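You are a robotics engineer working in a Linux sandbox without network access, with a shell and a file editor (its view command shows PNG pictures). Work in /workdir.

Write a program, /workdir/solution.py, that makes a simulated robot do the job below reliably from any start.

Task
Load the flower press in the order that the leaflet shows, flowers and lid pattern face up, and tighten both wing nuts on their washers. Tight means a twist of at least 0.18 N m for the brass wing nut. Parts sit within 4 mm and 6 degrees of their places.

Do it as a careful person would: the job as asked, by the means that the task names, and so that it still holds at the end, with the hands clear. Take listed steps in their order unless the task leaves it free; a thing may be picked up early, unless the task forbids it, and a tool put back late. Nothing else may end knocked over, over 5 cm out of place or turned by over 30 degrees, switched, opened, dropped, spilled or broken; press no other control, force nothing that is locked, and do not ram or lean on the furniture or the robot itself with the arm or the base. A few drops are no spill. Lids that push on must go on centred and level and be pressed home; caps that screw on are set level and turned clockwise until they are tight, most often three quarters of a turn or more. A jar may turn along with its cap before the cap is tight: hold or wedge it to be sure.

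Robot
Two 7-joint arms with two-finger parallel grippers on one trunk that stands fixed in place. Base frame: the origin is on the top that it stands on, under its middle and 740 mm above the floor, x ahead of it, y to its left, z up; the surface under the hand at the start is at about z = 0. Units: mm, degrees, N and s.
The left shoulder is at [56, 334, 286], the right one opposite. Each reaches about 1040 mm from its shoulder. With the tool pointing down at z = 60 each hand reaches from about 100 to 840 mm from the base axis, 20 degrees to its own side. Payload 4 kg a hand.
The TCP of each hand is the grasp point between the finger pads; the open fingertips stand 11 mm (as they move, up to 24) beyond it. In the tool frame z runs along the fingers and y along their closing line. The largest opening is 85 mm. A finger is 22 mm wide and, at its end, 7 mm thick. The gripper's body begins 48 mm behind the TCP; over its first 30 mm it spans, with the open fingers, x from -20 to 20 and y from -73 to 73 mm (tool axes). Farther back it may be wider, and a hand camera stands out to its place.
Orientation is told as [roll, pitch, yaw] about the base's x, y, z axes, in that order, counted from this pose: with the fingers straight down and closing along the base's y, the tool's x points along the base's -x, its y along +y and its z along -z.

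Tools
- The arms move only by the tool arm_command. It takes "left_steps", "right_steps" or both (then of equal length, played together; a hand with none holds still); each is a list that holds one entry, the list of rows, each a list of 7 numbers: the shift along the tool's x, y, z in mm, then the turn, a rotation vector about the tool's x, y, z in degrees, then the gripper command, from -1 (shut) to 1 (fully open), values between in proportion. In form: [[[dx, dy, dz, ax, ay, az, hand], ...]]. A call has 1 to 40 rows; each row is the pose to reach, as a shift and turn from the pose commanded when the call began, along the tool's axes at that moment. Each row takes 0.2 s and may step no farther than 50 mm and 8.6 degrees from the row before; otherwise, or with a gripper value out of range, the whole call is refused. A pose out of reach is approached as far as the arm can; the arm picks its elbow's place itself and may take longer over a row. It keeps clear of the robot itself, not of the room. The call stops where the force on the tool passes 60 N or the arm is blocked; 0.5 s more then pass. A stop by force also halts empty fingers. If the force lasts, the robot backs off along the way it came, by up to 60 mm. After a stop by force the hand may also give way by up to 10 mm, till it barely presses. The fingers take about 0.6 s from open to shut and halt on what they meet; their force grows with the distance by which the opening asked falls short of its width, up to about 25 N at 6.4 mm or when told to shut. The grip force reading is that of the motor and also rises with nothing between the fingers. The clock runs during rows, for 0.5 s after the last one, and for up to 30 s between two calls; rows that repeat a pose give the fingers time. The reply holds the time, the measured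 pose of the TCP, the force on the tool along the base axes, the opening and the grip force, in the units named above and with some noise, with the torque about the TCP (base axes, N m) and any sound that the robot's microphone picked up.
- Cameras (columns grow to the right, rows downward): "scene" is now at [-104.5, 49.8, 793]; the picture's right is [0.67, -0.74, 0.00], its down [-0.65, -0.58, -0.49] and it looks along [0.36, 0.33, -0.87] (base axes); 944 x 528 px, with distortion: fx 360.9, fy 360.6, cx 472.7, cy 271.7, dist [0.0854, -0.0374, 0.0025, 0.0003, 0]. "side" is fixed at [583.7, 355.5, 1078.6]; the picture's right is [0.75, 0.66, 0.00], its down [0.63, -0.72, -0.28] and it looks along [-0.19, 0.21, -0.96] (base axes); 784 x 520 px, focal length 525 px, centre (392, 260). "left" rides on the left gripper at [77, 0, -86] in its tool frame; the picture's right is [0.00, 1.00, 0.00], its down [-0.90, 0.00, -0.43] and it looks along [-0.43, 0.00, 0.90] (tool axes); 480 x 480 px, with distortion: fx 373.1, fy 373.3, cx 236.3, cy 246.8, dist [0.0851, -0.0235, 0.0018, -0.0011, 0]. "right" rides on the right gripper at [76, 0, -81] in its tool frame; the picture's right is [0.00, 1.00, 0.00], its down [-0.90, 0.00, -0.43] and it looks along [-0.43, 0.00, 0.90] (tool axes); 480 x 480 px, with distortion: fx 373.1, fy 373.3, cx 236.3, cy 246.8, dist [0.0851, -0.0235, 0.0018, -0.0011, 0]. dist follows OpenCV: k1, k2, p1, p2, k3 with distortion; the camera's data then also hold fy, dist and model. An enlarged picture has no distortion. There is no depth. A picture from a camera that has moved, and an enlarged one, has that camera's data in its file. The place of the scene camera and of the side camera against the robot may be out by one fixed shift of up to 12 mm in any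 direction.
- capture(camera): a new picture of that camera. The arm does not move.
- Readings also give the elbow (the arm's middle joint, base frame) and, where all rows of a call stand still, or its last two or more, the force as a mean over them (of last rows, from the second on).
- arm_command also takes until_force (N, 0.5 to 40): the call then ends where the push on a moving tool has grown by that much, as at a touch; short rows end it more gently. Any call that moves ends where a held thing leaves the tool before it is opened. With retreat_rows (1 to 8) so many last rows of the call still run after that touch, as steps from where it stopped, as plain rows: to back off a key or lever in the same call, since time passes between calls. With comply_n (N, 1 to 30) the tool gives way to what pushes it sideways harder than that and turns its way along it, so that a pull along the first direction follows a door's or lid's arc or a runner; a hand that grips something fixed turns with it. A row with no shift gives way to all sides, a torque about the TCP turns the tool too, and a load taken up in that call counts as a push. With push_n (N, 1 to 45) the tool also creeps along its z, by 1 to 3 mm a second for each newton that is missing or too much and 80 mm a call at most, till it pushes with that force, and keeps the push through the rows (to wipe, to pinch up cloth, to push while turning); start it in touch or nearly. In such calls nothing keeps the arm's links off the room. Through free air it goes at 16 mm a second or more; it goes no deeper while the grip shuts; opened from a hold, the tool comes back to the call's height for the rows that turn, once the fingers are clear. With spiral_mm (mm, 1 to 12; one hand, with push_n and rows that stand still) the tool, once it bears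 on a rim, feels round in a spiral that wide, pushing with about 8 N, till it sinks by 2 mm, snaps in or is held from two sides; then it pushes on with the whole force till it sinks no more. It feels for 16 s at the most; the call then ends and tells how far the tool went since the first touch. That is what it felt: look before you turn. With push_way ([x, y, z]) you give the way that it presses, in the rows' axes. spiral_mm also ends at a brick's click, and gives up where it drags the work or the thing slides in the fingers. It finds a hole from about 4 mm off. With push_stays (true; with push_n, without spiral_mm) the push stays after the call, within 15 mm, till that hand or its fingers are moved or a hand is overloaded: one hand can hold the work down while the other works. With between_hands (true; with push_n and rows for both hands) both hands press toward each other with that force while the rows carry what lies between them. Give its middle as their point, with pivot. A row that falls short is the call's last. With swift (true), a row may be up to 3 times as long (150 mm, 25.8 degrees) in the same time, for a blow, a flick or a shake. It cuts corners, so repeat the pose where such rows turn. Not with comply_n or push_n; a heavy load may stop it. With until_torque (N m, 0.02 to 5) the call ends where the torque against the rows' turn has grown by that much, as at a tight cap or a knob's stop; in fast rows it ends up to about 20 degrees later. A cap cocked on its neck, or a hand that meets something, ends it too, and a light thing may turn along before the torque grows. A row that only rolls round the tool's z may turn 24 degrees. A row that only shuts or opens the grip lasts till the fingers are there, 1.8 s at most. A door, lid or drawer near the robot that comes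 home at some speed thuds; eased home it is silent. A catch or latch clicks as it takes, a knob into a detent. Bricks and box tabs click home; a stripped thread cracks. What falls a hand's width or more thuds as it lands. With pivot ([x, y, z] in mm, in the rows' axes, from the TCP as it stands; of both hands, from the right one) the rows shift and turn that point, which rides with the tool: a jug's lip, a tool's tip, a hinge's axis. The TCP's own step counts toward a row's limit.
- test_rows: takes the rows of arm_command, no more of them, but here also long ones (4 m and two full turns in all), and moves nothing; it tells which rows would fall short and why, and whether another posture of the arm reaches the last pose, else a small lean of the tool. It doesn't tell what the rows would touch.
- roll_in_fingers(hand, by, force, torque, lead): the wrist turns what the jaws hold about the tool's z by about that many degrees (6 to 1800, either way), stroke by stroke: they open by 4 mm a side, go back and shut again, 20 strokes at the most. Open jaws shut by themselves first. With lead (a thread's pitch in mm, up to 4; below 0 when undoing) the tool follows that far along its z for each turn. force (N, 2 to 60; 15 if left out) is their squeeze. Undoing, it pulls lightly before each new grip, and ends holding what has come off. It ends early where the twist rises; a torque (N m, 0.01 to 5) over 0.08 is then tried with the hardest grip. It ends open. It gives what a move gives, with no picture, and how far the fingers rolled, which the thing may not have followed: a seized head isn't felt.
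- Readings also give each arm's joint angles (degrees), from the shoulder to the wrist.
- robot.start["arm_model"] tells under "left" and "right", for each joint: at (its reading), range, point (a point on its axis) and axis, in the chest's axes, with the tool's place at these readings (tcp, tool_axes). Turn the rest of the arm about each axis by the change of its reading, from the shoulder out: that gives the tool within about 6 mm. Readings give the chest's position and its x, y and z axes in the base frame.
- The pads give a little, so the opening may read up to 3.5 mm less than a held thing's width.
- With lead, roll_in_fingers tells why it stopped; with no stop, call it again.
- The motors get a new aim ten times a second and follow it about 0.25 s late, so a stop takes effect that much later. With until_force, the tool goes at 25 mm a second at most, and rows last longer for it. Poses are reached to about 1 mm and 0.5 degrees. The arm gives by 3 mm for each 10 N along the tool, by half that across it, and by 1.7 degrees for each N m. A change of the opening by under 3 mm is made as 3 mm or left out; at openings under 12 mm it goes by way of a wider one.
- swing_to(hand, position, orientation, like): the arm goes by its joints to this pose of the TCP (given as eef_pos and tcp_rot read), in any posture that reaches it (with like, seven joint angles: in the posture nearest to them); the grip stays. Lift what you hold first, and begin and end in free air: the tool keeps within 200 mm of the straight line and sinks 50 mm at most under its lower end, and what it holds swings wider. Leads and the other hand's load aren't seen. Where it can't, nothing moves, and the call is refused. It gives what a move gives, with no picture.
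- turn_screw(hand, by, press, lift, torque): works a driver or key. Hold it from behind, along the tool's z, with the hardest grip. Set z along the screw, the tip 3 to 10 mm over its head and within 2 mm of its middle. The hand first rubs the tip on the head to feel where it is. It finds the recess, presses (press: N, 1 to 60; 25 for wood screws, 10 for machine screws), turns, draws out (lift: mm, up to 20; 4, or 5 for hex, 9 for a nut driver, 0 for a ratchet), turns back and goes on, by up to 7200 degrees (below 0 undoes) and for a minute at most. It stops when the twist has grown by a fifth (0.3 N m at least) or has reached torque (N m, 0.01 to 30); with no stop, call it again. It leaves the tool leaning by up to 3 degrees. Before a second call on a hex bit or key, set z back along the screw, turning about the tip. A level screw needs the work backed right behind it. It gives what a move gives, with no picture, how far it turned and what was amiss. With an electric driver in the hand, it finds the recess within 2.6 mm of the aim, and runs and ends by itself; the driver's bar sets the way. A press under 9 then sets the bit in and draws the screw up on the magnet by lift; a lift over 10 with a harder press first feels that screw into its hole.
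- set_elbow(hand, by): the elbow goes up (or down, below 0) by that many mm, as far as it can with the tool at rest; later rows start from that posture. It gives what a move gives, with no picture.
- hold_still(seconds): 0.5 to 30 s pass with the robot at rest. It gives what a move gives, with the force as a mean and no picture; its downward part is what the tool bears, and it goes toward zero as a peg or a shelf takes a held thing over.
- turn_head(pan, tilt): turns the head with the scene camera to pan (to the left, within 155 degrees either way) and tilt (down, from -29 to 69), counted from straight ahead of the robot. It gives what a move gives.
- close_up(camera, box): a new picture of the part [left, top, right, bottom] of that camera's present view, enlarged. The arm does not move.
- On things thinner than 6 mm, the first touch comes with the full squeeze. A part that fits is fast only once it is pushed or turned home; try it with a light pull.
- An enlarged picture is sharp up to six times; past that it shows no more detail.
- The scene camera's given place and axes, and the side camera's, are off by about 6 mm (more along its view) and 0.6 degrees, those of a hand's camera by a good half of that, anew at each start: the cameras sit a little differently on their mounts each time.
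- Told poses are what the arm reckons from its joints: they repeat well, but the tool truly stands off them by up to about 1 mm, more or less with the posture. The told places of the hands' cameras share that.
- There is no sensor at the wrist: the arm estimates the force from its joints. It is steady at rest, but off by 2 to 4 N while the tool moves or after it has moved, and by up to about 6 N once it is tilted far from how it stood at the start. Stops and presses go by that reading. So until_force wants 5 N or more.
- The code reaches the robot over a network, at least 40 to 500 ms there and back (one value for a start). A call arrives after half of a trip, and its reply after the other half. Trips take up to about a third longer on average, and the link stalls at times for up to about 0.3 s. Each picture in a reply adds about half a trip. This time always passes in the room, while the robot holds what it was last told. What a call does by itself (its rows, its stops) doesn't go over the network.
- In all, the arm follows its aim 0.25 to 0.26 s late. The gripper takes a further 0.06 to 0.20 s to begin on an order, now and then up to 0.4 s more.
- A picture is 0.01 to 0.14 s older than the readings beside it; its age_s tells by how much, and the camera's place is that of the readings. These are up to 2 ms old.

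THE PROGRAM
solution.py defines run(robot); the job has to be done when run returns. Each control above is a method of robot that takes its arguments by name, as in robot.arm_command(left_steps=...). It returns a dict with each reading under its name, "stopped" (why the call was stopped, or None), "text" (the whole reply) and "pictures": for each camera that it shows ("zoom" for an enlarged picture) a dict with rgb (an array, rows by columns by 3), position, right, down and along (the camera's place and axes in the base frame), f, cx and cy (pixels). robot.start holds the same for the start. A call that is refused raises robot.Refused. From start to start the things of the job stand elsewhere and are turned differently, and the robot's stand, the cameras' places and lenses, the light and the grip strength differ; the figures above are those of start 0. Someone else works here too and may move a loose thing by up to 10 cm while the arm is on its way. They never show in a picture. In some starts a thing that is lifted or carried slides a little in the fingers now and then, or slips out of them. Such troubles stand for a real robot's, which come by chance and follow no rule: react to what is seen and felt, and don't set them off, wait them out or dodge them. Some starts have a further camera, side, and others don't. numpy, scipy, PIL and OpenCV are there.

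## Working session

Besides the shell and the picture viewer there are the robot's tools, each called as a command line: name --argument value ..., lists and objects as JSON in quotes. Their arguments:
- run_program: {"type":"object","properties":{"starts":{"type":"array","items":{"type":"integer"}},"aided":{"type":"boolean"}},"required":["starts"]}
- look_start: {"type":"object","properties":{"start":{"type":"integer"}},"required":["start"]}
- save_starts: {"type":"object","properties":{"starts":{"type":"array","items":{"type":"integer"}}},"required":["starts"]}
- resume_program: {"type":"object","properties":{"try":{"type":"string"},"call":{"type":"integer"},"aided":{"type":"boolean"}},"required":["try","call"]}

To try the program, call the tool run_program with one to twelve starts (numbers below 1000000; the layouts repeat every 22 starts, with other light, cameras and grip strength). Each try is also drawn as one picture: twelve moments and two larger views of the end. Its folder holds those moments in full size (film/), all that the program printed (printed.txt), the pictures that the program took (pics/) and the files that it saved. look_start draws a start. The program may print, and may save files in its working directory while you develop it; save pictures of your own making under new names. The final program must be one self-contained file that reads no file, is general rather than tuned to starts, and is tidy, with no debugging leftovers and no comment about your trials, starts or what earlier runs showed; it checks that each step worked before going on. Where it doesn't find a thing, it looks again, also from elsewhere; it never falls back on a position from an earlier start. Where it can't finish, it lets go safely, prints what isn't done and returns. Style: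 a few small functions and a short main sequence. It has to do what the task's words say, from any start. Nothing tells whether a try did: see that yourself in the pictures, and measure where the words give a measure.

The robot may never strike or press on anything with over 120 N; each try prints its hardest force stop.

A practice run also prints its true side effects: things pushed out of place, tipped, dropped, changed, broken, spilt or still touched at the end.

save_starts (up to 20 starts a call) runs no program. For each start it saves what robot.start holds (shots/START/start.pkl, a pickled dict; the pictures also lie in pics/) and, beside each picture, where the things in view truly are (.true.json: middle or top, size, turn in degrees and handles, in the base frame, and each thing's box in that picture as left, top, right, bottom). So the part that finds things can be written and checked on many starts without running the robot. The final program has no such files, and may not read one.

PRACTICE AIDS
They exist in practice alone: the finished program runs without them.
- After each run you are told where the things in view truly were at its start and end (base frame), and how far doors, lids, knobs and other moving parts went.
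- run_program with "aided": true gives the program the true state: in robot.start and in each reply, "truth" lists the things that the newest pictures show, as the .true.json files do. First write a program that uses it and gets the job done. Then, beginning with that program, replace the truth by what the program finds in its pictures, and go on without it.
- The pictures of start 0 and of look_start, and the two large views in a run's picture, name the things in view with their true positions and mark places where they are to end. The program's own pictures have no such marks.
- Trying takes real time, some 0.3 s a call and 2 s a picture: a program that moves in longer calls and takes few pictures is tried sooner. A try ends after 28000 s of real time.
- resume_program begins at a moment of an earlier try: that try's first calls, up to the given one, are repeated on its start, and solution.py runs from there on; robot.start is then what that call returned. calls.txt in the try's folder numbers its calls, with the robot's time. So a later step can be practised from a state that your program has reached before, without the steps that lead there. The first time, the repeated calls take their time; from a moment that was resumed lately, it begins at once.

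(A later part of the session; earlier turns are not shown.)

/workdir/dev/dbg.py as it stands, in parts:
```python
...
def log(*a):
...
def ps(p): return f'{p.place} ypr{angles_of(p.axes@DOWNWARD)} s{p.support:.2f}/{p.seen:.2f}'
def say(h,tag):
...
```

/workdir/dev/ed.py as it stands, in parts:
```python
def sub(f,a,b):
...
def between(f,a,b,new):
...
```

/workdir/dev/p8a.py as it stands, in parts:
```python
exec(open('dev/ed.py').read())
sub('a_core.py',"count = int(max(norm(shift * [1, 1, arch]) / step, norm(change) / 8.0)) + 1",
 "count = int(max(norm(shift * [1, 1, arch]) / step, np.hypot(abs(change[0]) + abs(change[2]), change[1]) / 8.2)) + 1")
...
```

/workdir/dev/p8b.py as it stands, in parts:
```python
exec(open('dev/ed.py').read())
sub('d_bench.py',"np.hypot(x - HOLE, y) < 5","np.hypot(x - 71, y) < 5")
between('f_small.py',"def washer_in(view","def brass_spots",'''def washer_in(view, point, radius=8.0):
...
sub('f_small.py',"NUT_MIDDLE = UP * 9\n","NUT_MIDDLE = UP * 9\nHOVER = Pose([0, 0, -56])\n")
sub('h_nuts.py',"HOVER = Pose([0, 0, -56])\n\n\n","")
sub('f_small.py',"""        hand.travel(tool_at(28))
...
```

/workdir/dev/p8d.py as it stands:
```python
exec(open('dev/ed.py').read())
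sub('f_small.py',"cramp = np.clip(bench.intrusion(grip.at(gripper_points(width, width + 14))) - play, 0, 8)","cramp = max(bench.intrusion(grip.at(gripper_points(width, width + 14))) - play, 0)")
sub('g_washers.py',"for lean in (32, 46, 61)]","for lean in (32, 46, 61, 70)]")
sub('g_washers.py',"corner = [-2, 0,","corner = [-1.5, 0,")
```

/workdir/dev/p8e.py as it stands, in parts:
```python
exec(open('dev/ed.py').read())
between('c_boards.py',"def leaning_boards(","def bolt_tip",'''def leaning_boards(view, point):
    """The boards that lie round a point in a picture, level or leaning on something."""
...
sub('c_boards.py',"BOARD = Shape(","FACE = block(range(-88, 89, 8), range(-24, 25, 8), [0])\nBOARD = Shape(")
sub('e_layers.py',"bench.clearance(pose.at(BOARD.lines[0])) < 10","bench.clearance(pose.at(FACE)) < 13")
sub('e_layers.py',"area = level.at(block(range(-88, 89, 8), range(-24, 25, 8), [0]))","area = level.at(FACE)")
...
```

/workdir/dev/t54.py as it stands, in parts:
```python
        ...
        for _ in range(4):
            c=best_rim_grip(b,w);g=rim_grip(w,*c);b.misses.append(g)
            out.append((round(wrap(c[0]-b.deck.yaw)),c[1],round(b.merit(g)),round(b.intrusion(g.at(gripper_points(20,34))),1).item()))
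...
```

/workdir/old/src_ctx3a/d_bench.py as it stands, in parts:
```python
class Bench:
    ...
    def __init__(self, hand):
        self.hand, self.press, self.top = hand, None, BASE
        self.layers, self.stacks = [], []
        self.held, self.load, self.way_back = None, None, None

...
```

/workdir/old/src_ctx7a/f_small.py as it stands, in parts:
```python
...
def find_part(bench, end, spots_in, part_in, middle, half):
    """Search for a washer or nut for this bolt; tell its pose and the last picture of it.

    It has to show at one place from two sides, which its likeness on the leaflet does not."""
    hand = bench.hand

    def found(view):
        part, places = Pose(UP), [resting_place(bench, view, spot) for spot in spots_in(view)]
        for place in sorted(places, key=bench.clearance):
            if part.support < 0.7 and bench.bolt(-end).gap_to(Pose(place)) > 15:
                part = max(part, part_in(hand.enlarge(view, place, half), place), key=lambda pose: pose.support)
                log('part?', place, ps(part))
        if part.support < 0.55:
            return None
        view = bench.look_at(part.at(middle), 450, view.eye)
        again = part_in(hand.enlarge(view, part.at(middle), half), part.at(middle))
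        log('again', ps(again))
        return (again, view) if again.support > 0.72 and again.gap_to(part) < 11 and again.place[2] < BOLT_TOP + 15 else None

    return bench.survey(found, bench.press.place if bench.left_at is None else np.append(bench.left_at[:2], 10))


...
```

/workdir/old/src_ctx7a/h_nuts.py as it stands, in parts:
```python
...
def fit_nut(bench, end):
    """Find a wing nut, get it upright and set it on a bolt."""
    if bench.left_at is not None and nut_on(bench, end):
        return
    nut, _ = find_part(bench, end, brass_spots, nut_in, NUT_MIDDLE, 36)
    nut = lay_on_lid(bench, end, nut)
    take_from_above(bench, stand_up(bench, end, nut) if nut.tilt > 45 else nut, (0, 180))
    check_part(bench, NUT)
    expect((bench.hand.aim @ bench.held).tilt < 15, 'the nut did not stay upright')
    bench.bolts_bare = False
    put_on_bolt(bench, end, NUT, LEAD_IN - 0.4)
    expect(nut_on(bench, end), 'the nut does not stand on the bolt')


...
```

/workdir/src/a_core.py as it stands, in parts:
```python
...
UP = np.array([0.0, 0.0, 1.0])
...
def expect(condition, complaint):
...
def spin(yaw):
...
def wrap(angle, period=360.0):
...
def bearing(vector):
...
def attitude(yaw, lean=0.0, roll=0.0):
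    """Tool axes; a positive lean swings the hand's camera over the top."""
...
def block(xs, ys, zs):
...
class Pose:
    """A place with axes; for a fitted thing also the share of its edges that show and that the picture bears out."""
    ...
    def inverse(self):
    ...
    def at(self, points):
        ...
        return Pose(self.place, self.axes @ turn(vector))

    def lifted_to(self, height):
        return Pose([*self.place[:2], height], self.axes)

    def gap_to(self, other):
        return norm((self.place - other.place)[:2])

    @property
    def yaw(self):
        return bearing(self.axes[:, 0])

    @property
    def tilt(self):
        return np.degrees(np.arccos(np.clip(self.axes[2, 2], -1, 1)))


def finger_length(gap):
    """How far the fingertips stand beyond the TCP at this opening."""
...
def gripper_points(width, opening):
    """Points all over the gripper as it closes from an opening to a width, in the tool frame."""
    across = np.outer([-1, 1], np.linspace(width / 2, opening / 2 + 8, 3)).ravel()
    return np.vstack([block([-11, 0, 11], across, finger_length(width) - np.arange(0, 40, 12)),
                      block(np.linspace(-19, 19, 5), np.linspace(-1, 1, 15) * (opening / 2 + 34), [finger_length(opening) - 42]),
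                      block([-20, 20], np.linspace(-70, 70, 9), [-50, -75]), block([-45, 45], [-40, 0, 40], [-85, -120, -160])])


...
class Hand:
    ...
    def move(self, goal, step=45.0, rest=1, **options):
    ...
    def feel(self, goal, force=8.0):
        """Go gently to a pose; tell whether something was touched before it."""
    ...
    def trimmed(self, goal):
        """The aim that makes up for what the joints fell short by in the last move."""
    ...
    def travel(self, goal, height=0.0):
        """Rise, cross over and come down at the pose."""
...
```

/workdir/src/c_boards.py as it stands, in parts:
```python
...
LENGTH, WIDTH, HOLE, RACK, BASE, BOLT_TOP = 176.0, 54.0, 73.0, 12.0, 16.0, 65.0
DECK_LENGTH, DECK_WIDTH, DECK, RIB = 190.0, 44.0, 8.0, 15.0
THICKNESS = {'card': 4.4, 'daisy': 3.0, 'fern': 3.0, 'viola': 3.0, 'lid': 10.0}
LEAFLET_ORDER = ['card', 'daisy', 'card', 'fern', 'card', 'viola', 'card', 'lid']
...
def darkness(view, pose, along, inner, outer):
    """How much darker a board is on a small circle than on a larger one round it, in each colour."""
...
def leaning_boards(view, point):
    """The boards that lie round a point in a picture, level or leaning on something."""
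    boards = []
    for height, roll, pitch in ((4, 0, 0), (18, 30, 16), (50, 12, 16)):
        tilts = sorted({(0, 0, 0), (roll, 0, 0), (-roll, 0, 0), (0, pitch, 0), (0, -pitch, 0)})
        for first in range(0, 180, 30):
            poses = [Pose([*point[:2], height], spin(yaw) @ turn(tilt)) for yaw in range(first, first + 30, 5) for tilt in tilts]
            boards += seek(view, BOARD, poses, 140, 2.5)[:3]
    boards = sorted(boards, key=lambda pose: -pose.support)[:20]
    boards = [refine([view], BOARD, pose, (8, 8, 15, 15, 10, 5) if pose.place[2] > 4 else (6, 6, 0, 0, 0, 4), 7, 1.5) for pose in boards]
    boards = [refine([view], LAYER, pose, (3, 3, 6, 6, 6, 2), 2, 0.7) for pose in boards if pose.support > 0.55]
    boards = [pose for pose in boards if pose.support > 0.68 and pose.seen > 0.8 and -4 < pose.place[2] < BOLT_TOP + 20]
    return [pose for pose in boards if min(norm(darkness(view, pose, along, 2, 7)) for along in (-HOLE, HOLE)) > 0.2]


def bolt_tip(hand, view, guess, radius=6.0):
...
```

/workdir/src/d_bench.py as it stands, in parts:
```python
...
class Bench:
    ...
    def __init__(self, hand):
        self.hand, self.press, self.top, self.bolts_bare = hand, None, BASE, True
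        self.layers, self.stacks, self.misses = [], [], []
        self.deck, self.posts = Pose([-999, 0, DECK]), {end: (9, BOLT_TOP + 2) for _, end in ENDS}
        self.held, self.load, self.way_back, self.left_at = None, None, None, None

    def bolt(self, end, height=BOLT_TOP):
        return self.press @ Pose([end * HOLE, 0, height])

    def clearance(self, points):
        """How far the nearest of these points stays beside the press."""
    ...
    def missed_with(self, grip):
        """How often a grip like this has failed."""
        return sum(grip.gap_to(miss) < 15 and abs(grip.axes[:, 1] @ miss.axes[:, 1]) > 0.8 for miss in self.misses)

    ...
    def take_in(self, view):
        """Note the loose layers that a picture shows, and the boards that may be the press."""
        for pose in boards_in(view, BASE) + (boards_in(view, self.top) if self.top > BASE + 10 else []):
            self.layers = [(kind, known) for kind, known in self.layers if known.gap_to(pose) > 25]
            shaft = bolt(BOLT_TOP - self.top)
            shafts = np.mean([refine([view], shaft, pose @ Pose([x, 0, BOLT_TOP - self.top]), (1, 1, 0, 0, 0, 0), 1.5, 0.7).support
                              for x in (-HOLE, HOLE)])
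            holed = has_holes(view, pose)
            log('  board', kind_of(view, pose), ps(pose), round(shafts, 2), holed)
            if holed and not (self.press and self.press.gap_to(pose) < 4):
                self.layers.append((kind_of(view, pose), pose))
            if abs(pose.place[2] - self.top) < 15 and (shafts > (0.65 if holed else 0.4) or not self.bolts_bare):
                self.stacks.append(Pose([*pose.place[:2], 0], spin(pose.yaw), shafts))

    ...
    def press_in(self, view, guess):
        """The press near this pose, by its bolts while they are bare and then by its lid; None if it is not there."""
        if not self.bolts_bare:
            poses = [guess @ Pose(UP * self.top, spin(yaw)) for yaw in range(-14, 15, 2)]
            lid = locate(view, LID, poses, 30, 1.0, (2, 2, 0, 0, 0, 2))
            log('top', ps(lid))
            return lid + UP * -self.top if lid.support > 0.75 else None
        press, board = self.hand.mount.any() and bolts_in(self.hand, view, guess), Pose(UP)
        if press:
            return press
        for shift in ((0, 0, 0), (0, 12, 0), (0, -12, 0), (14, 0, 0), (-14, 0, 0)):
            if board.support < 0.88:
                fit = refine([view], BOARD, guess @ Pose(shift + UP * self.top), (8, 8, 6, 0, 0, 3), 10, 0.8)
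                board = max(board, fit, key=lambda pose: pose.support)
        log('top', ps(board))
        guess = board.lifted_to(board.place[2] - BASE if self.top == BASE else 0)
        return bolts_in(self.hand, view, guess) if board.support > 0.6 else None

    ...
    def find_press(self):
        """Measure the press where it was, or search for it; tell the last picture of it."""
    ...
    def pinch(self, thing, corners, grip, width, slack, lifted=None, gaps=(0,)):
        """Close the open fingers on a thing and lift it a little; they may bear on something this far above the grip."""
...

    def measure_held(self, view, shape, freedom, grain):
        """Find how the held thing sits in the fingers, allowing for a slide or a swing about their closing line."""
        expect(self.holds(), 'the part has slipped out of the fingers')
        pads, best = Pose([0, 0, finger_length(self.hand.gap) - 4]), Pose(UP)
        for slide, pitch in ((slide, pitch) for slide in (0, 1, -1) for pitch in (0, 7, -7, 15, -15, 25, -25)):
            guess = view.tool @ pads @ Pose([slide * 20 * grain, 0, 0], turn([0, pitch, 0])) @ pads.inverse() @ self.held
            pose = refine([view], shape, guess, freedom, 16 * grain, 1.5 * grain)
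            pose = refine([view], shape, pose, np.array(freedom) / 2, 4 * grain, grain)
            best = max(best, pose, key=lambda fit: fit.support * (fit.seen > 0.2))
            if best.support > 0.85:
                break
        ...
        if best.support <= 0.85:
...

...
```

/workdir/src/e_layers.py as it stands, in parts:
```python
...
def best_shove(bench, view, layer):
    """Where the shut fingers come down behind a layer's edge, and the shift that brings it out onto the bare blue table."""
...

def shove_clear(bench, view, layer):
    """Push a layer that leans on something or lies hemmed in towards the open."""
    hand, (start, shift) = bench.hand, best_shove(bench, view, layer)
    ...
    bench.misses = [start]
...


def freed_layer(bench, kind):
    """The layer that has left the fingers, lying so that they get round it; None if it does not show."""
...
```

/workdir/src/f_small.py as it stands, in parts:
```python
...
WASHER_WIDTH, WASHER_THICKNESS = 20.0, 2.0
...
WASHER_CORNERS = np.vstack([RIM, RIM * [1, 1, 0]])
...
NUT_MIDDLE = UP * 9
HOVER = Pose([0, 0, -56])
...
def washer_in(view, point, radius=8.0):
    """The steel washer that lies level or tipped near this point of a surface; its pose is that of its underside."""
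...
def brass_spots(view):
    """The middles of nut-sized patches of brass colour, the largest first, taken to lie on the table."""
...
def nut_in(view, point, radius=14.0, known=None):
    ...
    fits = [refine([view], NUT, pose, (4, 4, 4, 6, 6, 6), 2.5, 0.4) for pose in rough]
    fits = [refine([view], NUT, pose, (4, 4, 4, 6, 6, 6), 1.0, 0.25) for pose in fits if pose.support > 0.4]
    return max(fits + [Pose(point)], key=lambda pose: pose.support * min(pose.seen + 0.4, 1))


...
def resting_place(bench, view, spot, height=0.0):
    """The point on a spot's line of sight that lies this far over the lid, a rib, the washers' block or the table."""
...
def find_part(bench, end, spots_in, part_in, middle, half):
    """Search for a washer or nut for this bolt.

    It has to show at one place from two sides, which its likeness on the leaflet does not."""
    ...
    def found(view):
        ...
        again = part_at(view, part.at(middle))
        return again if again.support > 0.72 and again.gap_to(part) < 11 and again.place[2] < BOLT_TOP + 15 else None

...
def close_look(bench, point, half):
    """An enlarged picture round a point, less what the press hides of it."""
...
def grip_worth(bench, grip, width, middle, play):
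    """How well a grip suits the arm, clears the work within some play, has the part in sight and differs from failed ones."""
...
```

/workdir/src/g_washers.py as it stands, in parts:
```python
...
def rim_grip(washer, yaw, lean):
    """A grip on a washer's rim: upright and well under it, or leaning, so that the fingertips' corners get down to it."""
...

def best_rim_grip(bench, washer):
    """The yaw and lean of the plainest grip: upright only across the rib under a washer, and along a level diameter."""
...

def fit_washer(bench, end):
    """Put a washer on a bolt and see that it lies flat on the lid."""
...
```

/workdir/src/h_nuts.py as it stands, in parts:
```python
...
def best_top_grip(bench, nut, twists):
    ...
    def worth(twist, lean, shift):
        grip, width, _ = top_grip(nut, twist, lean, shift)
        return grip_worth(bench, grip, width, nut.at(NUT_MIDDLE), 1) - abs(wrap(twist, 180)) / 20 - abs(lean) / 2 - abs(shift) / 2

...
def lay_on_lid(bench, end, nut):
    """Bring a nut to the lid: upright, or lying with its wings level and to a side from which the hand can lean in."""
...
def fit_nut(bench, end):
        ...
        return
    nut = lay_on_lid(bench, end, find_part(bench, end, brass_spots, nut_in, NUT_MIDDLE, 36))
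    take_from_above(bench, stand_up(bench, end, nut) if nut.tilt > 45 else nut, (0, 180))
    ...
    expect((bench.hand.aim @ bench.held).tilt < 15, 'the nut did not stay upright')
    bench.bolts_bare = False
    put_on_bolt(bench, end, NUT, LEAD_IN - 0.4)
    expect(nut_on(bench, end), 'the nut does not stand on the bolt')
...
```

```bash
cd /workdir && cat > dev/p8f.py <<'E'
exec(open('dev/ed.py').read())
sub('c_boards.py',"""    boards = [pose for pose in boards if pose.support > 0.68 and pose.seen > 0.8 and -4 < pose.place[2] < BOLT_TOP + 20]
    return [pose for pose in boards if min(norm(darkness(view, pose, along, 2, 7)) for along in (-HOLE, HOLE)) > 0.2]
""","""    boards = [pose for pose in boards if pose.support > 0.68 and pose.seen > 0.8 and -4 < pose.place[2] < BOLT_TOP + 20]
    boards = [pose for pose in boards if min(norm(darkness(view, pose, along, 2, 7)) for along in (-HOLE, HOLE)) > 0.2]
    return [pose for pose in boards if all(pose.support >= other.support for other in boards if other.gap_to(pose) < 12)]
""")
# the lid, once on, tells where the press is
sub('d_bench.py',"self.hand, self.press, self.top, self.bolts_bare = hand, None, BASE, True","self.hand, self.press, self.top = hand, None, BASE")
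sub('d_bench.py',"    def bolt(self, end,","""    @property
    def lidded(self):
        return self.top > BASE + sum(THICKNESS[kind] for kind in LEAFLET_ORDER[:-1]) + 1

    def bolt(self, end,""")
sub('d_bench.py',"or not self.bolts_bare)","or self.lidded)")
sub('d_bench.py',"        if not self.bolts_bare:\n","        if self.lidded:\n")
sub('d_bench.py',"by its bolts while they are bare and then by its lid;","by its bolts or, once that is on, by its lid;")
sub('h_nuts.py',"    bench.bolts_bare = False\n","")
# shoving
sub('d_bench.py',"    def measure_held(self,",'''    def shove(self, start, shift):
        """Come down with the fingers shut, and push gently along the table."""
        hand, opening = self.hand, self.hand.aim_gap
        log('shove', ps(self.press.inverse() @ start), shift @ self.press.axes)
        self.misses = [start]
        hand.grip(0)
        hand.travel(start + UP * 30)
        if hand.feel(hand.trimmed(start)):
            hand.move(hand.aim + UP)
        say(hand, 'behind it')
        hand.feel(hand.aim + shift, 10)
        say(hand, 'shoved')
        hand.move(hand.aim + (UP * 50 - shift / 8), step=10)
        hand.grip(opening)

    def measure_held(self,''')
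between('e_layers.py',"def shove_clear(","def freed_layer","")
sub('e_layers.py',"        shove_clear(bench, view, layer)\n","""        start, shift = best_shove(bench, view, layer)
        bench.shove(start, shift)
        bench.left_at = layer.place + shift / 2
""")
sub('f_small.py','''"""Search for a washer or nut for this bolt.
''','''"""Search for a washer or nut for this bolt; tell its pose and the last picture of it.
''')
sub('f_small.py',"return again if again.support","return (again, view) if again.support")
sub('h_nuts.py',"nut = lay_on_lid(bench, end, find_part(bench, end, brass_spots, nut_in, NUT_MIDDLE, 36))","nut, _ = find_part(bench, end, brass_spots, nut_in, NUT_MIDDLE, 36)\n    nut = lay_on_lid(bench, end, nut)")
between('g_washers.py',"def best_rim_grip(","def fit_washer",'''def best_rim_grip(bench, washer, nuts):
    """The worth, yaw and lean of the plainest grip: upright only across the rib under a washer, and along a level diameter."""
    def worth(yaw, lean):
        grip = rim_grip(washer, yaw, lean)
        points = grip.at(gripper_points(WASHER_WIDTH, WASHER_WIDTH + 12))
        crowding = sum(max(21 - norm(points - nut, axis=1).min(), 0) for nut in nuts)
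        return grip_worth(bench, grip, WASHER_WIDTH, washer.at(UP * 2), 2.5) - 5 * crowding - lean / 2

    tipped = washer.tilt > 10
    yaws = bearing(washer.axes[:, 2]) + np.array([0, 180]) if tipped else bench.deck.yaw + np.arange(0, 360, 15)
    choices = [(yaw, lean) for yaw in yaws for lean in (32, 46, 61)]
    choices += [(bench.deck.yaw + across, 0) for across in (90, 270) if not tipped and abs(washer.place[2] - RIB) < 1]
    return max((worth(*choice), *choice) for choice in choices)


def make_room(bench, washer):
    """Push the press a little way off a washer that lies close beside it."""
    local = bench.press.inverse().at(washer.place)
    edge = bench.press.at(np.clip(local, [-LENGTH / 2, -WIDTH / 2, 16], [LENGTH / 2, WIDTH / 2, 16]))
    away = spin(bearing(edge - washer.place))[:, 0]
    starts = (Pose(edge - away * 17 + UP * finger_length(0), attitude(bearing(away) + flip)) for flip in (0, 180))
    bench.shove(max(starts, key=bench.merit), away * (46 - bench.clearance(washer.place)))
    bench.find_press()


def take_washer(bench, end):
    """Find a washer, measure it from close by and take it by its rim."""
    bench.hand.grip(WASHER_WIDTH + 12)
    washer, view = find_part(bench, end, washer_spots, washer_in, UP * 0, 22)
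    nuts = brass_spots(view)
    if washer.place[2] < RIB and bench.clearance(washer.place) < 30 and best_rim_grip(bench, washer, nuts)[0] < -22:
        make_room(bench, washer)
    for _ in range(2):
        _, yaw, lean = best_rim_grip(bench, washer, nuts)
        bench.hand.travel(rim_grip(washer, yaw, lean) @ HOVER)
        close = close_look(bench, washer.place, 22)
        washer = washer_in(close, resting_place(bench, close, washer.place), 10)
        log('washer', ps(washer), 'grip', round(_), round(wrap(yaw - bench.deck.yaw)), lean, 'on deck', bench.deck.inverse().at(washer.place))
        expect(washer.support > 0.7, 'the washer is not where it was')
        if np.allclose(best_rim_grip(bench, washer, nuts)[1:], (yaw, lean), atol=8):
            break
    bench.pinch(washer, WASHER_CORNERS, rim_grip(washer, yaw, lean), WASHER_WIDTH, 3.5, gaps=(22, 19, 16) if lean else (0,))


''')
E
python dev/p8f.py; c(){ sed 's/ypr//g; s/  */ /g; s/np.float64//g' | cut -c1-${1:-170}; }; for s in 7 19 20; do echo == $s; grep -A900 'DONE load layer 8' runs/039_start$s/log.txt | grep -E '^(washer|TROUBLE|DONE|INJECT|nut |twist|[0-9]+s (touched))' | c 100 | grep -v 'TROUBLE the part has slipped' | awk '{printf "%s; ", $0} /^DONE/{print ""}' | sed 's/\[0. 0. 0.\]//g; s/\/1.00//g' | cut -c1-1300; done
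```

```text
== 7
DONE load layer 8 (lid) 426.8; 
washer [445.62 402.56 15. ]  s0.96 grip -90 0 on deck [24.26 0.32 7. ]; INJECT 0 [444.8, 402.0, 113.2]; washer [445.69 401.6 15. ]  s0.97 grip -90 0 on deck [25.13 -0.29 7. ]; DONE fit the first washer 505.5; 
washer [395.65 402.51 15. ]  s0.96 grip -90 0 on deck [-25.21 0.13 7. ]; INJECT 1 [393.7, 444.5, 112.9]; washer [419.52 394.73 8. ]  s0.99 grip 45 32 on deck [-1.3 -7.42 0. ]; washer [419.5 394.86 8. ]  s1.00 grip -30 32 on deck [-1.32 -7.29 0. ]; TROUBLE the fingers closed on nothing 589.0 None; washer [419.21 395.84 8. ]  s0.99 grip 30 32 on deck [-1.8 -7.97 0. ]; DONE fit the second washer 656.4; 
twist [180 0 0]; nut [428.94 722.4 6.95] [-12.41 -0.41 95.6 ] s0.99; nut [437.62 575.91 59.82] [-130.74 -0.03 95.76] s0.98; nut [437.15 576.05 59.29] [-130.97 -0.38 95.37] s0.94; INJECT 1 [418.0, 592.7, 90.6]; twist [0 0 5]; nut [434.19 579.2 62.53] [-131.47 -1.71 117.46] s1.00; nut [434.82 578.69 62.28] [-130.91 0.38 117.61] s1.00; twist [0 0 5]; nut [434.5 578.94 62.47] [-130.37 1.4 117.25] s1.00; nut [434.03 577.85 62.59] [-129.65 0.29 117.51] s0.99; twist [0 0 5]; nut [434.01 578.22 62.4 ] [-129.53 0.25 117.58] s1.00; nut [434.61 578.73 62.61] [-130.21 0.3 117.56] s1.00; twist [0 0 5]; nut [434.39 579.19 62.61] [-131. -1.86 117.55] s0.99; nut [434.71 579.1 62.65] [-130.52 0.4 117.68] s1.00; TROUBLE the nut does not lie as it is laid 869.7 None; twist [0 0 5]; nut [434.31 579.37 62.49] [-131.34 -1.94 117.3 ] s0.99; nut [433.82 578.66 62.43] [-129.12 0.32 117.51] s0.98; twist [0 0 5]; nut [433.91 579.06 62.72] [-129.95 -1.89 116.96] s0.99; nut [432.58 579.58 62.6 ] [-129.19 0.32 117.54] s0.99; twist [240 0 0]; nut [433.08 579.81 62.39] [-129.09 0.38 117.39] s1.00; nut [417.25 582.76 71.09] [ 0.2 -0.37 -179.58] s0.96/0.99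; twist [0 0 0]; nut [417.09 583.14 70.62] [-179.67 0.22 -179.69] s0.99; nut [459.83 578.88 82.09] [-51.44 -8.7 86.04] s0.56/0.99; TROUBLE the nut is not where 
DONE tighten the first wing nut 1376.5; 
twist [0 0 0]; nut [400.51 444.56 6.42] [165.65 0.23 95.47] s0.97; INJECT 9 [413.4, 607.8, 112.5]; twist [180 0 0]; nut [421.21 573.75 62.56] [ 16.79 -0.28 117.5 ] s1.00; nut [420.79 600.6 59.74] [-128.6 0.15 95.71] s0.96; nut [420.68 600.93 59.5 ] [-128.78 -0.31 95.16] s0.93; nut [415.25 606.15 52.72] [-84.09 0.19 -0.22] s0.96; twist [0 0 0]; nut [415.57 606.36 53.06] [-84.03 0.14 0.51] s0.95; DONE set on the second wing nut 1536.0; 
DONE tighten the second wing nut 1769.1; 
== 19
DONE load layer 8 (lid) 583.8; 
washer [444.29 402.32 15. ]  s0.95 grip -90 0 on deck [24.5 0.84 7. ]; INJECT 1 [468.4, 438.0, 112.7]; washer [377.42 402.26 8. ]  s1.00 grip -30 32 on deck [-41.72 -1.12 0. ]; 634s touched [383.8 399.4 40.5] [-30.1 31.9 0.2] err  gap 31.9 F [ 0.3 -1.3 0.2] T [ 0.41 ; TROUBLE the fingers met something beside the part 634.3 stopped in row 6 (left hand): the force on t; washer [425.94 403.47 8. ]  s1.00 grip -30 32 on deck [ 6.37 -0.19 0. ]; DONE fit the first washer 685.0; 
washer [377.47 402.81 8. ]  s1.00 grip -30 32 on deck [-42.29 0.47 0. ]; 709s touched [383.6 399.7 40.3] [-29.7 31.7 0.3] err  gap 30.9 F [ 1.4 -0.9 0.8] T [0.3 0.; TROUBLE the fingers met something beside the part 708.6 stopped in row 6 (left hand): the force on t; washer [377. 402.81 8. ]  s0.97 grip 30 32 on deck [-41.13 -0.62 0. ]; INJECT 2 [371.8, 436.1, 114.9]; washer [374.33 421.35 8. ]  s1.00 grip -30 32 on deck [-46.65 20.9 0. ]; washer [358.66 524.59 52.6 ]  s0.95 grip 75 46 on deck [-62.73 122.44 44.6 ]; DONE fit the second washer 826.9; 
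twist [180 0 0]; nut [426.28 597.61 6.46] [68.42 -0.31 95.96] s1.00; INJECT 15 [435.4, 488.3, 112.4]; twist [150 0 0]; nut [446.83 470.38 63.46] [ 36.81 -5.56 122.38] s0.92; nut [440.12 483.6 51.32] [-151.13 2.57 97.48] s0.70; twist [0 0 0]; nut [436.91 481.43 59.08] [-148.41 0.53 95.35] s0.97; nut [436.86 481.05 59.1 ] [-148.27 0.61 95.43] s0.97; nut [437.09 477.64 59.25] [-167.83 0.5 95.34] s0.97; nut [437.51 477.42 59.48] [-167.9 0.36 95.58] s0.97; nut [437.44 485.87 52.16] [87.75 -0.09 0.24] s0.95; twist [0 0 0]; nut [437.55 485.77 52.5 ] [87.67 -0.14 -0.44] s0.93; DONE set on the first wing nut 1019.8; 
DONE tighten the first wing nut 1203.0; 
twist [0 0 0]; nut [362.78 636.96 6.31] [80.68 0.32 95.4 ] s0.95; INJECT 1 [379.2, 618.8, 116.5]; twist [0 0 0]; nut [427.9 626.78 6.19] [-100.02 0.17 95.38] s0.95; nut [428.04 626.86 6.09] [-100.2 -0.21 95.36] s0.95; nut [409.15 485.97 59.63] [-169.52 0.17 95.25] s0.98; nut [409.37 485.87 59.78] [-169.55 0.2 95.44] s0.96; nut [408.92 494.73 52.73] [-95.6 0.08 -0.26] s0.95; twist [0 0 0]; nut [409.11 494.23 52.79] [84.33 -0. -0.43] s0.94; DONE set on the second wing nut 1381.7; 
DONE tighten the second wing nut 1589.9; 
== 20
DONE load layer 8 (lid) 515.0; 
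washer [386.85 386.61 15. ]  s0.97 grip -90 0 on deck [-25.84 -0.57 7. ]; INJECT 2 [440.6, 447.9, 112.5]; washer [436.77 387.94 15. ]  s0.96 grip -90 0 on deck [24.43 -0.83 7. ]; DONE fit the first washer 613.9; 
washer [407.16 395.34 8. ]  s0.89 grip 45 32 on deck [-4.95 7.59 0. ]; 642s touched [410.1 398.2 36.8] [46.4 31.8 -0. ] err  gap 31.6 F [ 1.5 -1. 1.9] T [ 0.11 0; TROUBLE the fingers met something beside the part 642.0 stopped in row 7 (left hand): the force on t; washer [406.78 395.33 8. ]  s1.00 grip -30 32 on deck [-5.78 9.69 0. ]; 672s touched [410.3 392.9 35.4] [-28.4 31.9 0.1] err  gap 31.6 F [ 0.3 -2.2 0.4] T [ 0.31 ; TROUBLE the fingers closed on nothing 677.4 None; washer [406.43 395.88 8. ]  s0.99 grip 45 32 on deck [-5.91 9.04 0. ]; TROUBLE the fingers closed on nothing 717.4 None; washer [402.02 390.07 8. ]  s0.99 grip -15 32 on deck [-9.84 11.74 0. ]; TROUBLE the fingers closed on nothing 772.1 None; washer [399.41 390.01 8. ]  s0.92 grip 30 32 on deck [-12.4 8.74 0. ]; INJECT 4 [401.2, 392.0, 113.1]; washer [380.82 417.39 0. ]  s0.99 grip 90 32 on deck [-28.52 42.36 -8. ]; washer [380.3 416.17 0. ]  s1.00 grip -45 32 on deck [-30.2 42.44 -8. ]; DONE fit the second washer 933.7; 
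twist [0 0 0]; nut [407.62 666.26 6.86] [-140.92 0.42 95.42] s0.95; INJECT 3 [401.0, 641.3, 120.4]; twist [ 90 -12 -5]; nut [409.92 654.8 -62.35] [ 44.36 0.36 -177.63] s0.36/0.99; TROUBLE the nut is not where it was 1013.0 None; twist [ 90 -12 -5]; nut [392.9 646.87 -62.24] [ 95.17 -1.99 118.9 ] s0.31; TROUBLE the nut is not where it was 1054.4 None; twist [167. 0. 0.]; nut [408.79 654.5 0.23] [43.8 0.07 -0.43] s0.96; nut [438.72 528.19 52.76] [104.98 0.28 -0.45] s0.95; twist [0 0 0]; nut [438.22 527.91 52.66] [104.86 -0.18 0.23] s0.95; DONE set on the first wing nut 1153.3; 
DONE tighten the first wing nut 1405.1; 
twist [0 0 0]; nut [540.22 616.26 6.64] [-96.06 -0.21 95.45] s0.95; INJECT 19 [406.6, 527.3, 145.5]; twist [ 0 -12 0]; nut [309.35 483.33 6.62] [86.88 -0.02 95.11] s0.97; nut [428.29 545.72 60.12] [-158.29 -0.1 95.31] s0.94; nut [428.38 545.43 59.95] [-158.48 -0.57 95.42] s0.95; nut [426.34 554.85 52.87] [96.3 0. -0.04] s0.98; twist [0 0 0]; nut [426.61 554.85 53.09] [96.19 0.11 -0.35] s0.95; DONE set on the second wing nut 1570.3; 
DONE tighten the second wing nut 1820.0; 
```

```bash
cd /workdir && c(){ sed 's/ypr//g; s/  */ /g; s/np.float64//g' | cut -c1-${1:-170}; }; grep -A16 -m1 'twist \[0 0 5\]' runs/039_start7/log.txt | c 120;  echo; grep -B9 -A3 -m1 'twist \[ 90 -12' runs/039_start20/log.txt | c 130; echo; grep -A40 'twist \[240' runs/039_start7/log.txt | grep -E '^(twist|nut|TROUB|part|[0-9]+s (gripped|set))' | c 110
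```

```text
twist [0 0 5]
nut [434.19 579.2 62.53] [-131.47 -1.71 117.46] s1.00/1.00
759s at grip [429.8 583.5 75.8] [-41.6 -0.3 -0.2] err [ 0.23 -0.56 -0.33] gap 44.1 F [ 1.1 -0.8 0.3] T [0.32 0.2 0.09] q
760s gripped [429.9 583.5 76.1] [-41.6 0.2 -0.1] err [ 0.33 -0.56 -0.03] gap 34.0 F [ 0.7 -1. 0.2] T [ 0.26 0.18 -0.16] 
bolts [422.04 593.52 0.26] [125.09 0. 0. ] s0.00/0.00 [(0.89), (0.9)] 146.48
775s set down [438.7 575.2 79.3] [-40.1 25.5 -0. ] err [-0.02 -0.67 -0.27] gap 34.0 F [ 0.2 0. -0.4] T [ 0.08 -0.02 0.19
nut [434.82 578.69 62.28] [-130.91 0.38 117.61] s1.00/1.00
twist [0 0 5]
nut [434.5 578.94 62.47] [-130.37 1.4 117.25] s1.00/1.00
790s at grip [429.9 583.1 77. ] [-40.4 -0.2 -0.2] err [-0.13 -0.89 -0.15] gap 45.2 F [ 2.1 0.8 -0.3] T [0.2 0.37 0.18] q
792s gripped [430. 583.2 77.4] [-40.4 -0.2 -0.2] err [-0.03 -0.79 0.25] gap 34.0 F [2.4 1. 0.1] T [0.19 0.37 0.18] q [-3
bolts [421.66 593.48 0.18] [125.12 0. 0. ] s0.00/0.00 [(0.88), (0.9)] 145.93
806s set down [437.8 574.7 79.2] [-39.7 24.9 0.1] err [-0.35 -0.61 0.2 ] gap 34.0 F [ 1.7 0.2 -2. ] T [0.11 0.27 0.23] q
nut [434.03 577.85 62.59] [-129.65 0.29 117.51] s0.99/1.00
twist [0 0 5]
nut [434.01 578.22 62.4 ] [-129.53 0.25 117.58] s1.00/1.00
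821s at grip [429.3 582.8 76. ] [-39.5 0. -0.2] err [-0.14 -0.24 -0.69] gap 45.2 F [1.1 0.4 0.7] T [0.1 0.22 0.15] q [-2

967s gripped [400.2 675.8 24.3] [-50.7 0.1 0.1] err [ 0.36 -0.22 0.17] gap 34.0 F [ 0.1 -1.8 0.4] T [ 0.2 0.01 -0.06] q [-34 46 19
INJECT 3 [401.0, 641.3, 120.4]
TROUBLE the part has slipped out of the fingers 972.7 injected: the held thing left the tool
bolts [430.88 540.86 0.4 ] [120.49 0. 0. ] s0.00/0.00 [(0.87), (0.84)] 146.5
NUT ON? [464.41 473.48 47.14] [ 84. 5.69 -175.77] s0.35/0.99 [ -3.52 -4.48 -11.27]
part? [408.89 654.51 6.3 ] [405.64 655.77 -52.21] [ 44.08 7.66 -174.88] s0.90/0.99
part? [410.22 672.34 6.3 ] [406.62 649.56 8.23] [ 44.13 -1.31 172.28] s0.61/0.99
part? [408.01 653.96 6.3 ] [409.38 654.1 1.25] [43.78 -0.11 0.57] s0.95/1.00
part? [409.31 653.71 6.3 ] [406.79 648.98 -58.98] [ 43.9 -9.09 175.96] s0.87/0.99
twist [ 90 -12 -5]
nut [409.92 654.8 -62.35] [ 44.36 0.36 -177.63] s0.36/0.99
TROUBLE the nut is not where it was 1013.0 None
bolts [430.97 540.49 0.42] [120.49 0. 0. ] s0.00/0.00 [(0.91), (0.84)] 146.02

twist [240 0 0]
nut [433.08 579.81 62.39] [-129.09 0.38 117.39] s1.00/1.00
971s gripped [430.7 588.1 77.9] [-158.9 -0. 0.1] err [ 0.07 -0.59 0.16] gap 3.2 F [2. 0.8 0.2] T [ 0. 0.22 -0.
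982s set down [435.1 583. 78.1] [179.9 -0.3 0. ] err [-0.03 -0. -0.22] gap 3.2 F [0.4 1. 0.5] T [ 0.09 -0.01 0
nut [417.25 582.76 71.09] [ 0.2 -0.37 -179.58] s0.96/0.99
twist [0 0 0]
nut [417.09 583.14 70.62] [-179.67 0.22 -179.69] s0.99/1.00
1001s gripped [416.8 583.8 76.1] [-89.8 0.1 -0.1] err [-0.3 -0.21 0.07] gap 34.0 F [1.9 0. 0.9] T [0.27 0.15 0
1012s set down [437.2 576.9 79.1] [139.8 -29.4 -0.2] err [-0.03 -0.24 0.04] gap 34.0 F [ 1.7 1.1 -0.7] T [-0.1
nut [459.83 578.88 82.09] [-51.44 -8.7 86.04] s0.56/0.99
TROUBLE the nut is not where it was 1015.1 None
part? [438.72 574.5 58.9 ] [446.08 569.24 58.16] [-129.68 -5.78 95.74] s1.00/1.00
part? [439.44 574.59 58.9 ] [445.26 569.23 59.37] [-129.99 0.44 95.38] s0.97/1.00
twist [0 0 0]
nut [445.68 569.99 58.89] [-130.1 -0.41 95.62] s0.94/1.00
1053s gripped [435.7 578.1 77. ] [-40.2 0.1 0.2] err [-0.15 -0.75 -0.12] gap 34.0 F [-0.6 0.3 1. ] T [ 0. -0.2
1066s set down [429.7 582.9 78.1] [-59.5 3.4 0.3] err [ 0.22 -0.37 -0.12] gap 34.0 F [ 1.6 0.8 -0.7] T [-0.07 
nut [435.84 573.12 59.24] [-149.79 0.11 95.45] s0.95/1.00
nut [435.73 572.81 59.43] [-149.85 -0.12 95.22] s0.96/1.00
1090s gripped [423.3 595.2 77.2] [120.2 50.2 0.3] err [-0.02 0.17 -0.06] gap 34.0 F [-0.2 -0.1 0.3] T [0.23 0.
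1100s set down [448. 581.2 81.5] [-179.9 -35. 0.2] err [-0.29 -0.43 -0.44] gap 34.0 F [ 1.8 -0.2 -0.7] T [0.03
nut [431.73 581.5 52.25] [-88.81 0.11 -0.26] s0.94/1.00
twist [0 0 0]
nut [432.18 581.79 52.74] [-88.87 0.11 0.45] s0.95/1.00
1123s gripped [432. 582. 80.7] [ 1.4 0. -0.1] err [-0.24 -0.07 0.03] gap 33.6 F [0.7 0.2 0.8] T [ 0.17 -0.11 0
```

```bash
cd /workdir && cat > dev/p8g.py <<'E'
exec(open('dev/ed.py').read())
sub('d_bench.py',"grip.gap_to(miss) < 15","grip.gap_to(miss) < 25")
sub('h_nuts.py',"abs(wrap(twist, 180)) / 20","abs(wrap(twist, 180)) / 3.5")
sub('f_small.py',"""for pose in fits if pose.support > 0.4]
    return""","""for pose in fits if pose.support > 0.4]
    fits = [pose for pose in fits if abs(pose.at(NUT_MIDDLE)[2] - point[2]) < 18]
    return""")
sub('a_core.py',"block([-11, 0, 11], across, finger_length(width) - np.arange(0, 40, 12))","block(np.linspace(-11, 11, 5), across, finger_length(width) - np.array([0, 4, 8, 14, 24, 36]))")
sub('g_washers.py',"washer.at(UP * 2), 2.5)","washer.at(UP * 2), 2)")
E
python dev/p8g.py; sed -i 's/best_rim_grip(b,w)/best_rim_grip(b,w,[])[1:]/g' dev/t54.py; python dev/t54.py | head -16; grep -h -B1 '^twist' runs/03[269]_*/log.txt | grep -E '^(again|part\?)' | awk '{print}' | sed 's/.*\] \[/[/; s/again //' | grep -o '^\[[^]]*\]' | awk '{gsub(/[][]/,""); print int($3)}' | sort -n | uniq -c | tr '\n' ' ' | sed 's/  */ /g'
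```

```text
037_start0 press on deck [-42.79 187.96  -7.79]
[25, 0, 7] 0 [(-90, 0, 12, -3.0), (-90, 0, 12, -3.0), (150, 32, 12, 1.8), (45, 32, 8, -1.1)] 0.04
[-25, 0, 7] 0 [(-90, 0, 12, -3.0), (-90, 0, 12, -3.0), (135, 32, 12, -1.1), (45, 32, 5, -1.1)] 0.03
[0, 0, 0] 0 [(-15, 32, 10, 1.8), (-15, 32, 10, 1.8), (30, 46, -1, 1.8), (-15, 32, 10, 1.8)] 0.04
[41, 0, 0] 0 [(0, 32, 5, 1.8), (0, 32, 5, 1.8), (0, 32, 5, 1.8), (0, 32, 5, 1.8)] 0.04
[-10, 8, 0] 0 [(0, 46, 5, 1.8), (0, 46, 5, 1.8), (0, 46, 5, 1.8), (135, 32, 12, 8.8)] 0.04
[0, 35, -8] 0 [(90, 46, 12, 2.8), (90, 46, 12, 2.8), (90, 46, 12, 2.8), (90, 46, 12, 2.8)] 0.04
[0, -35, -8] 0 [(105, 32, 12, 1.8), (105, 32, 12, 1.8), (105, 32, 12, 1.8), (105, 32, 12, 1.8)] 0.03
[30, -55, -8] 0 [(135, 32, 12, 1.8), (90, 32, 12, 1.8), (45, 32, 11, 1.8), (0, 32, 1, 1.8)] 0.03
[0, 90, -8] 0 [(-60, 61, -73, 1.8), (-60, 61, -73, 1.8), (-60, 61, -73, 1.8), (-60, 61, -73, 1.8)] 0.03
[36, 0, 4] 25 [(0, 46, 5, -0.0), (0, 46, 5, -0.0), (0, 46, 5, -0.0), (0, 46, 5, -0.0)] 0.0
[-14, 0, 4] 25 [(0, 46, 4, -0.0), (0, 46, 4, -0.0), (0, 46, 4, -0.0), (0, 46, 4, -0.0)] 0.0
press [0, 39, 0] -91 32 4 33.8
press [100, 0, 0] -1 61 12 34.9
press [0, 0, 52.6] 59 32 12 1.6
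press [60, 10, 52.6] -16 32 12 1.6
 2 -58 1 -6 1 -3 1 2 1 3 3 4 6 5 8 6 1 7 13 8 7 9 1 13 2 53 2 54 3 59 2 60 2 62 3 63 
```

```bash
cd /workdir && python dev/mk.py x9; python -c "import ast;ast.parse(open('solution.py').read())"; rm -rf old/src_ctx8a; cp -r src old/src_ctx8a
```

```text
(no output)
```

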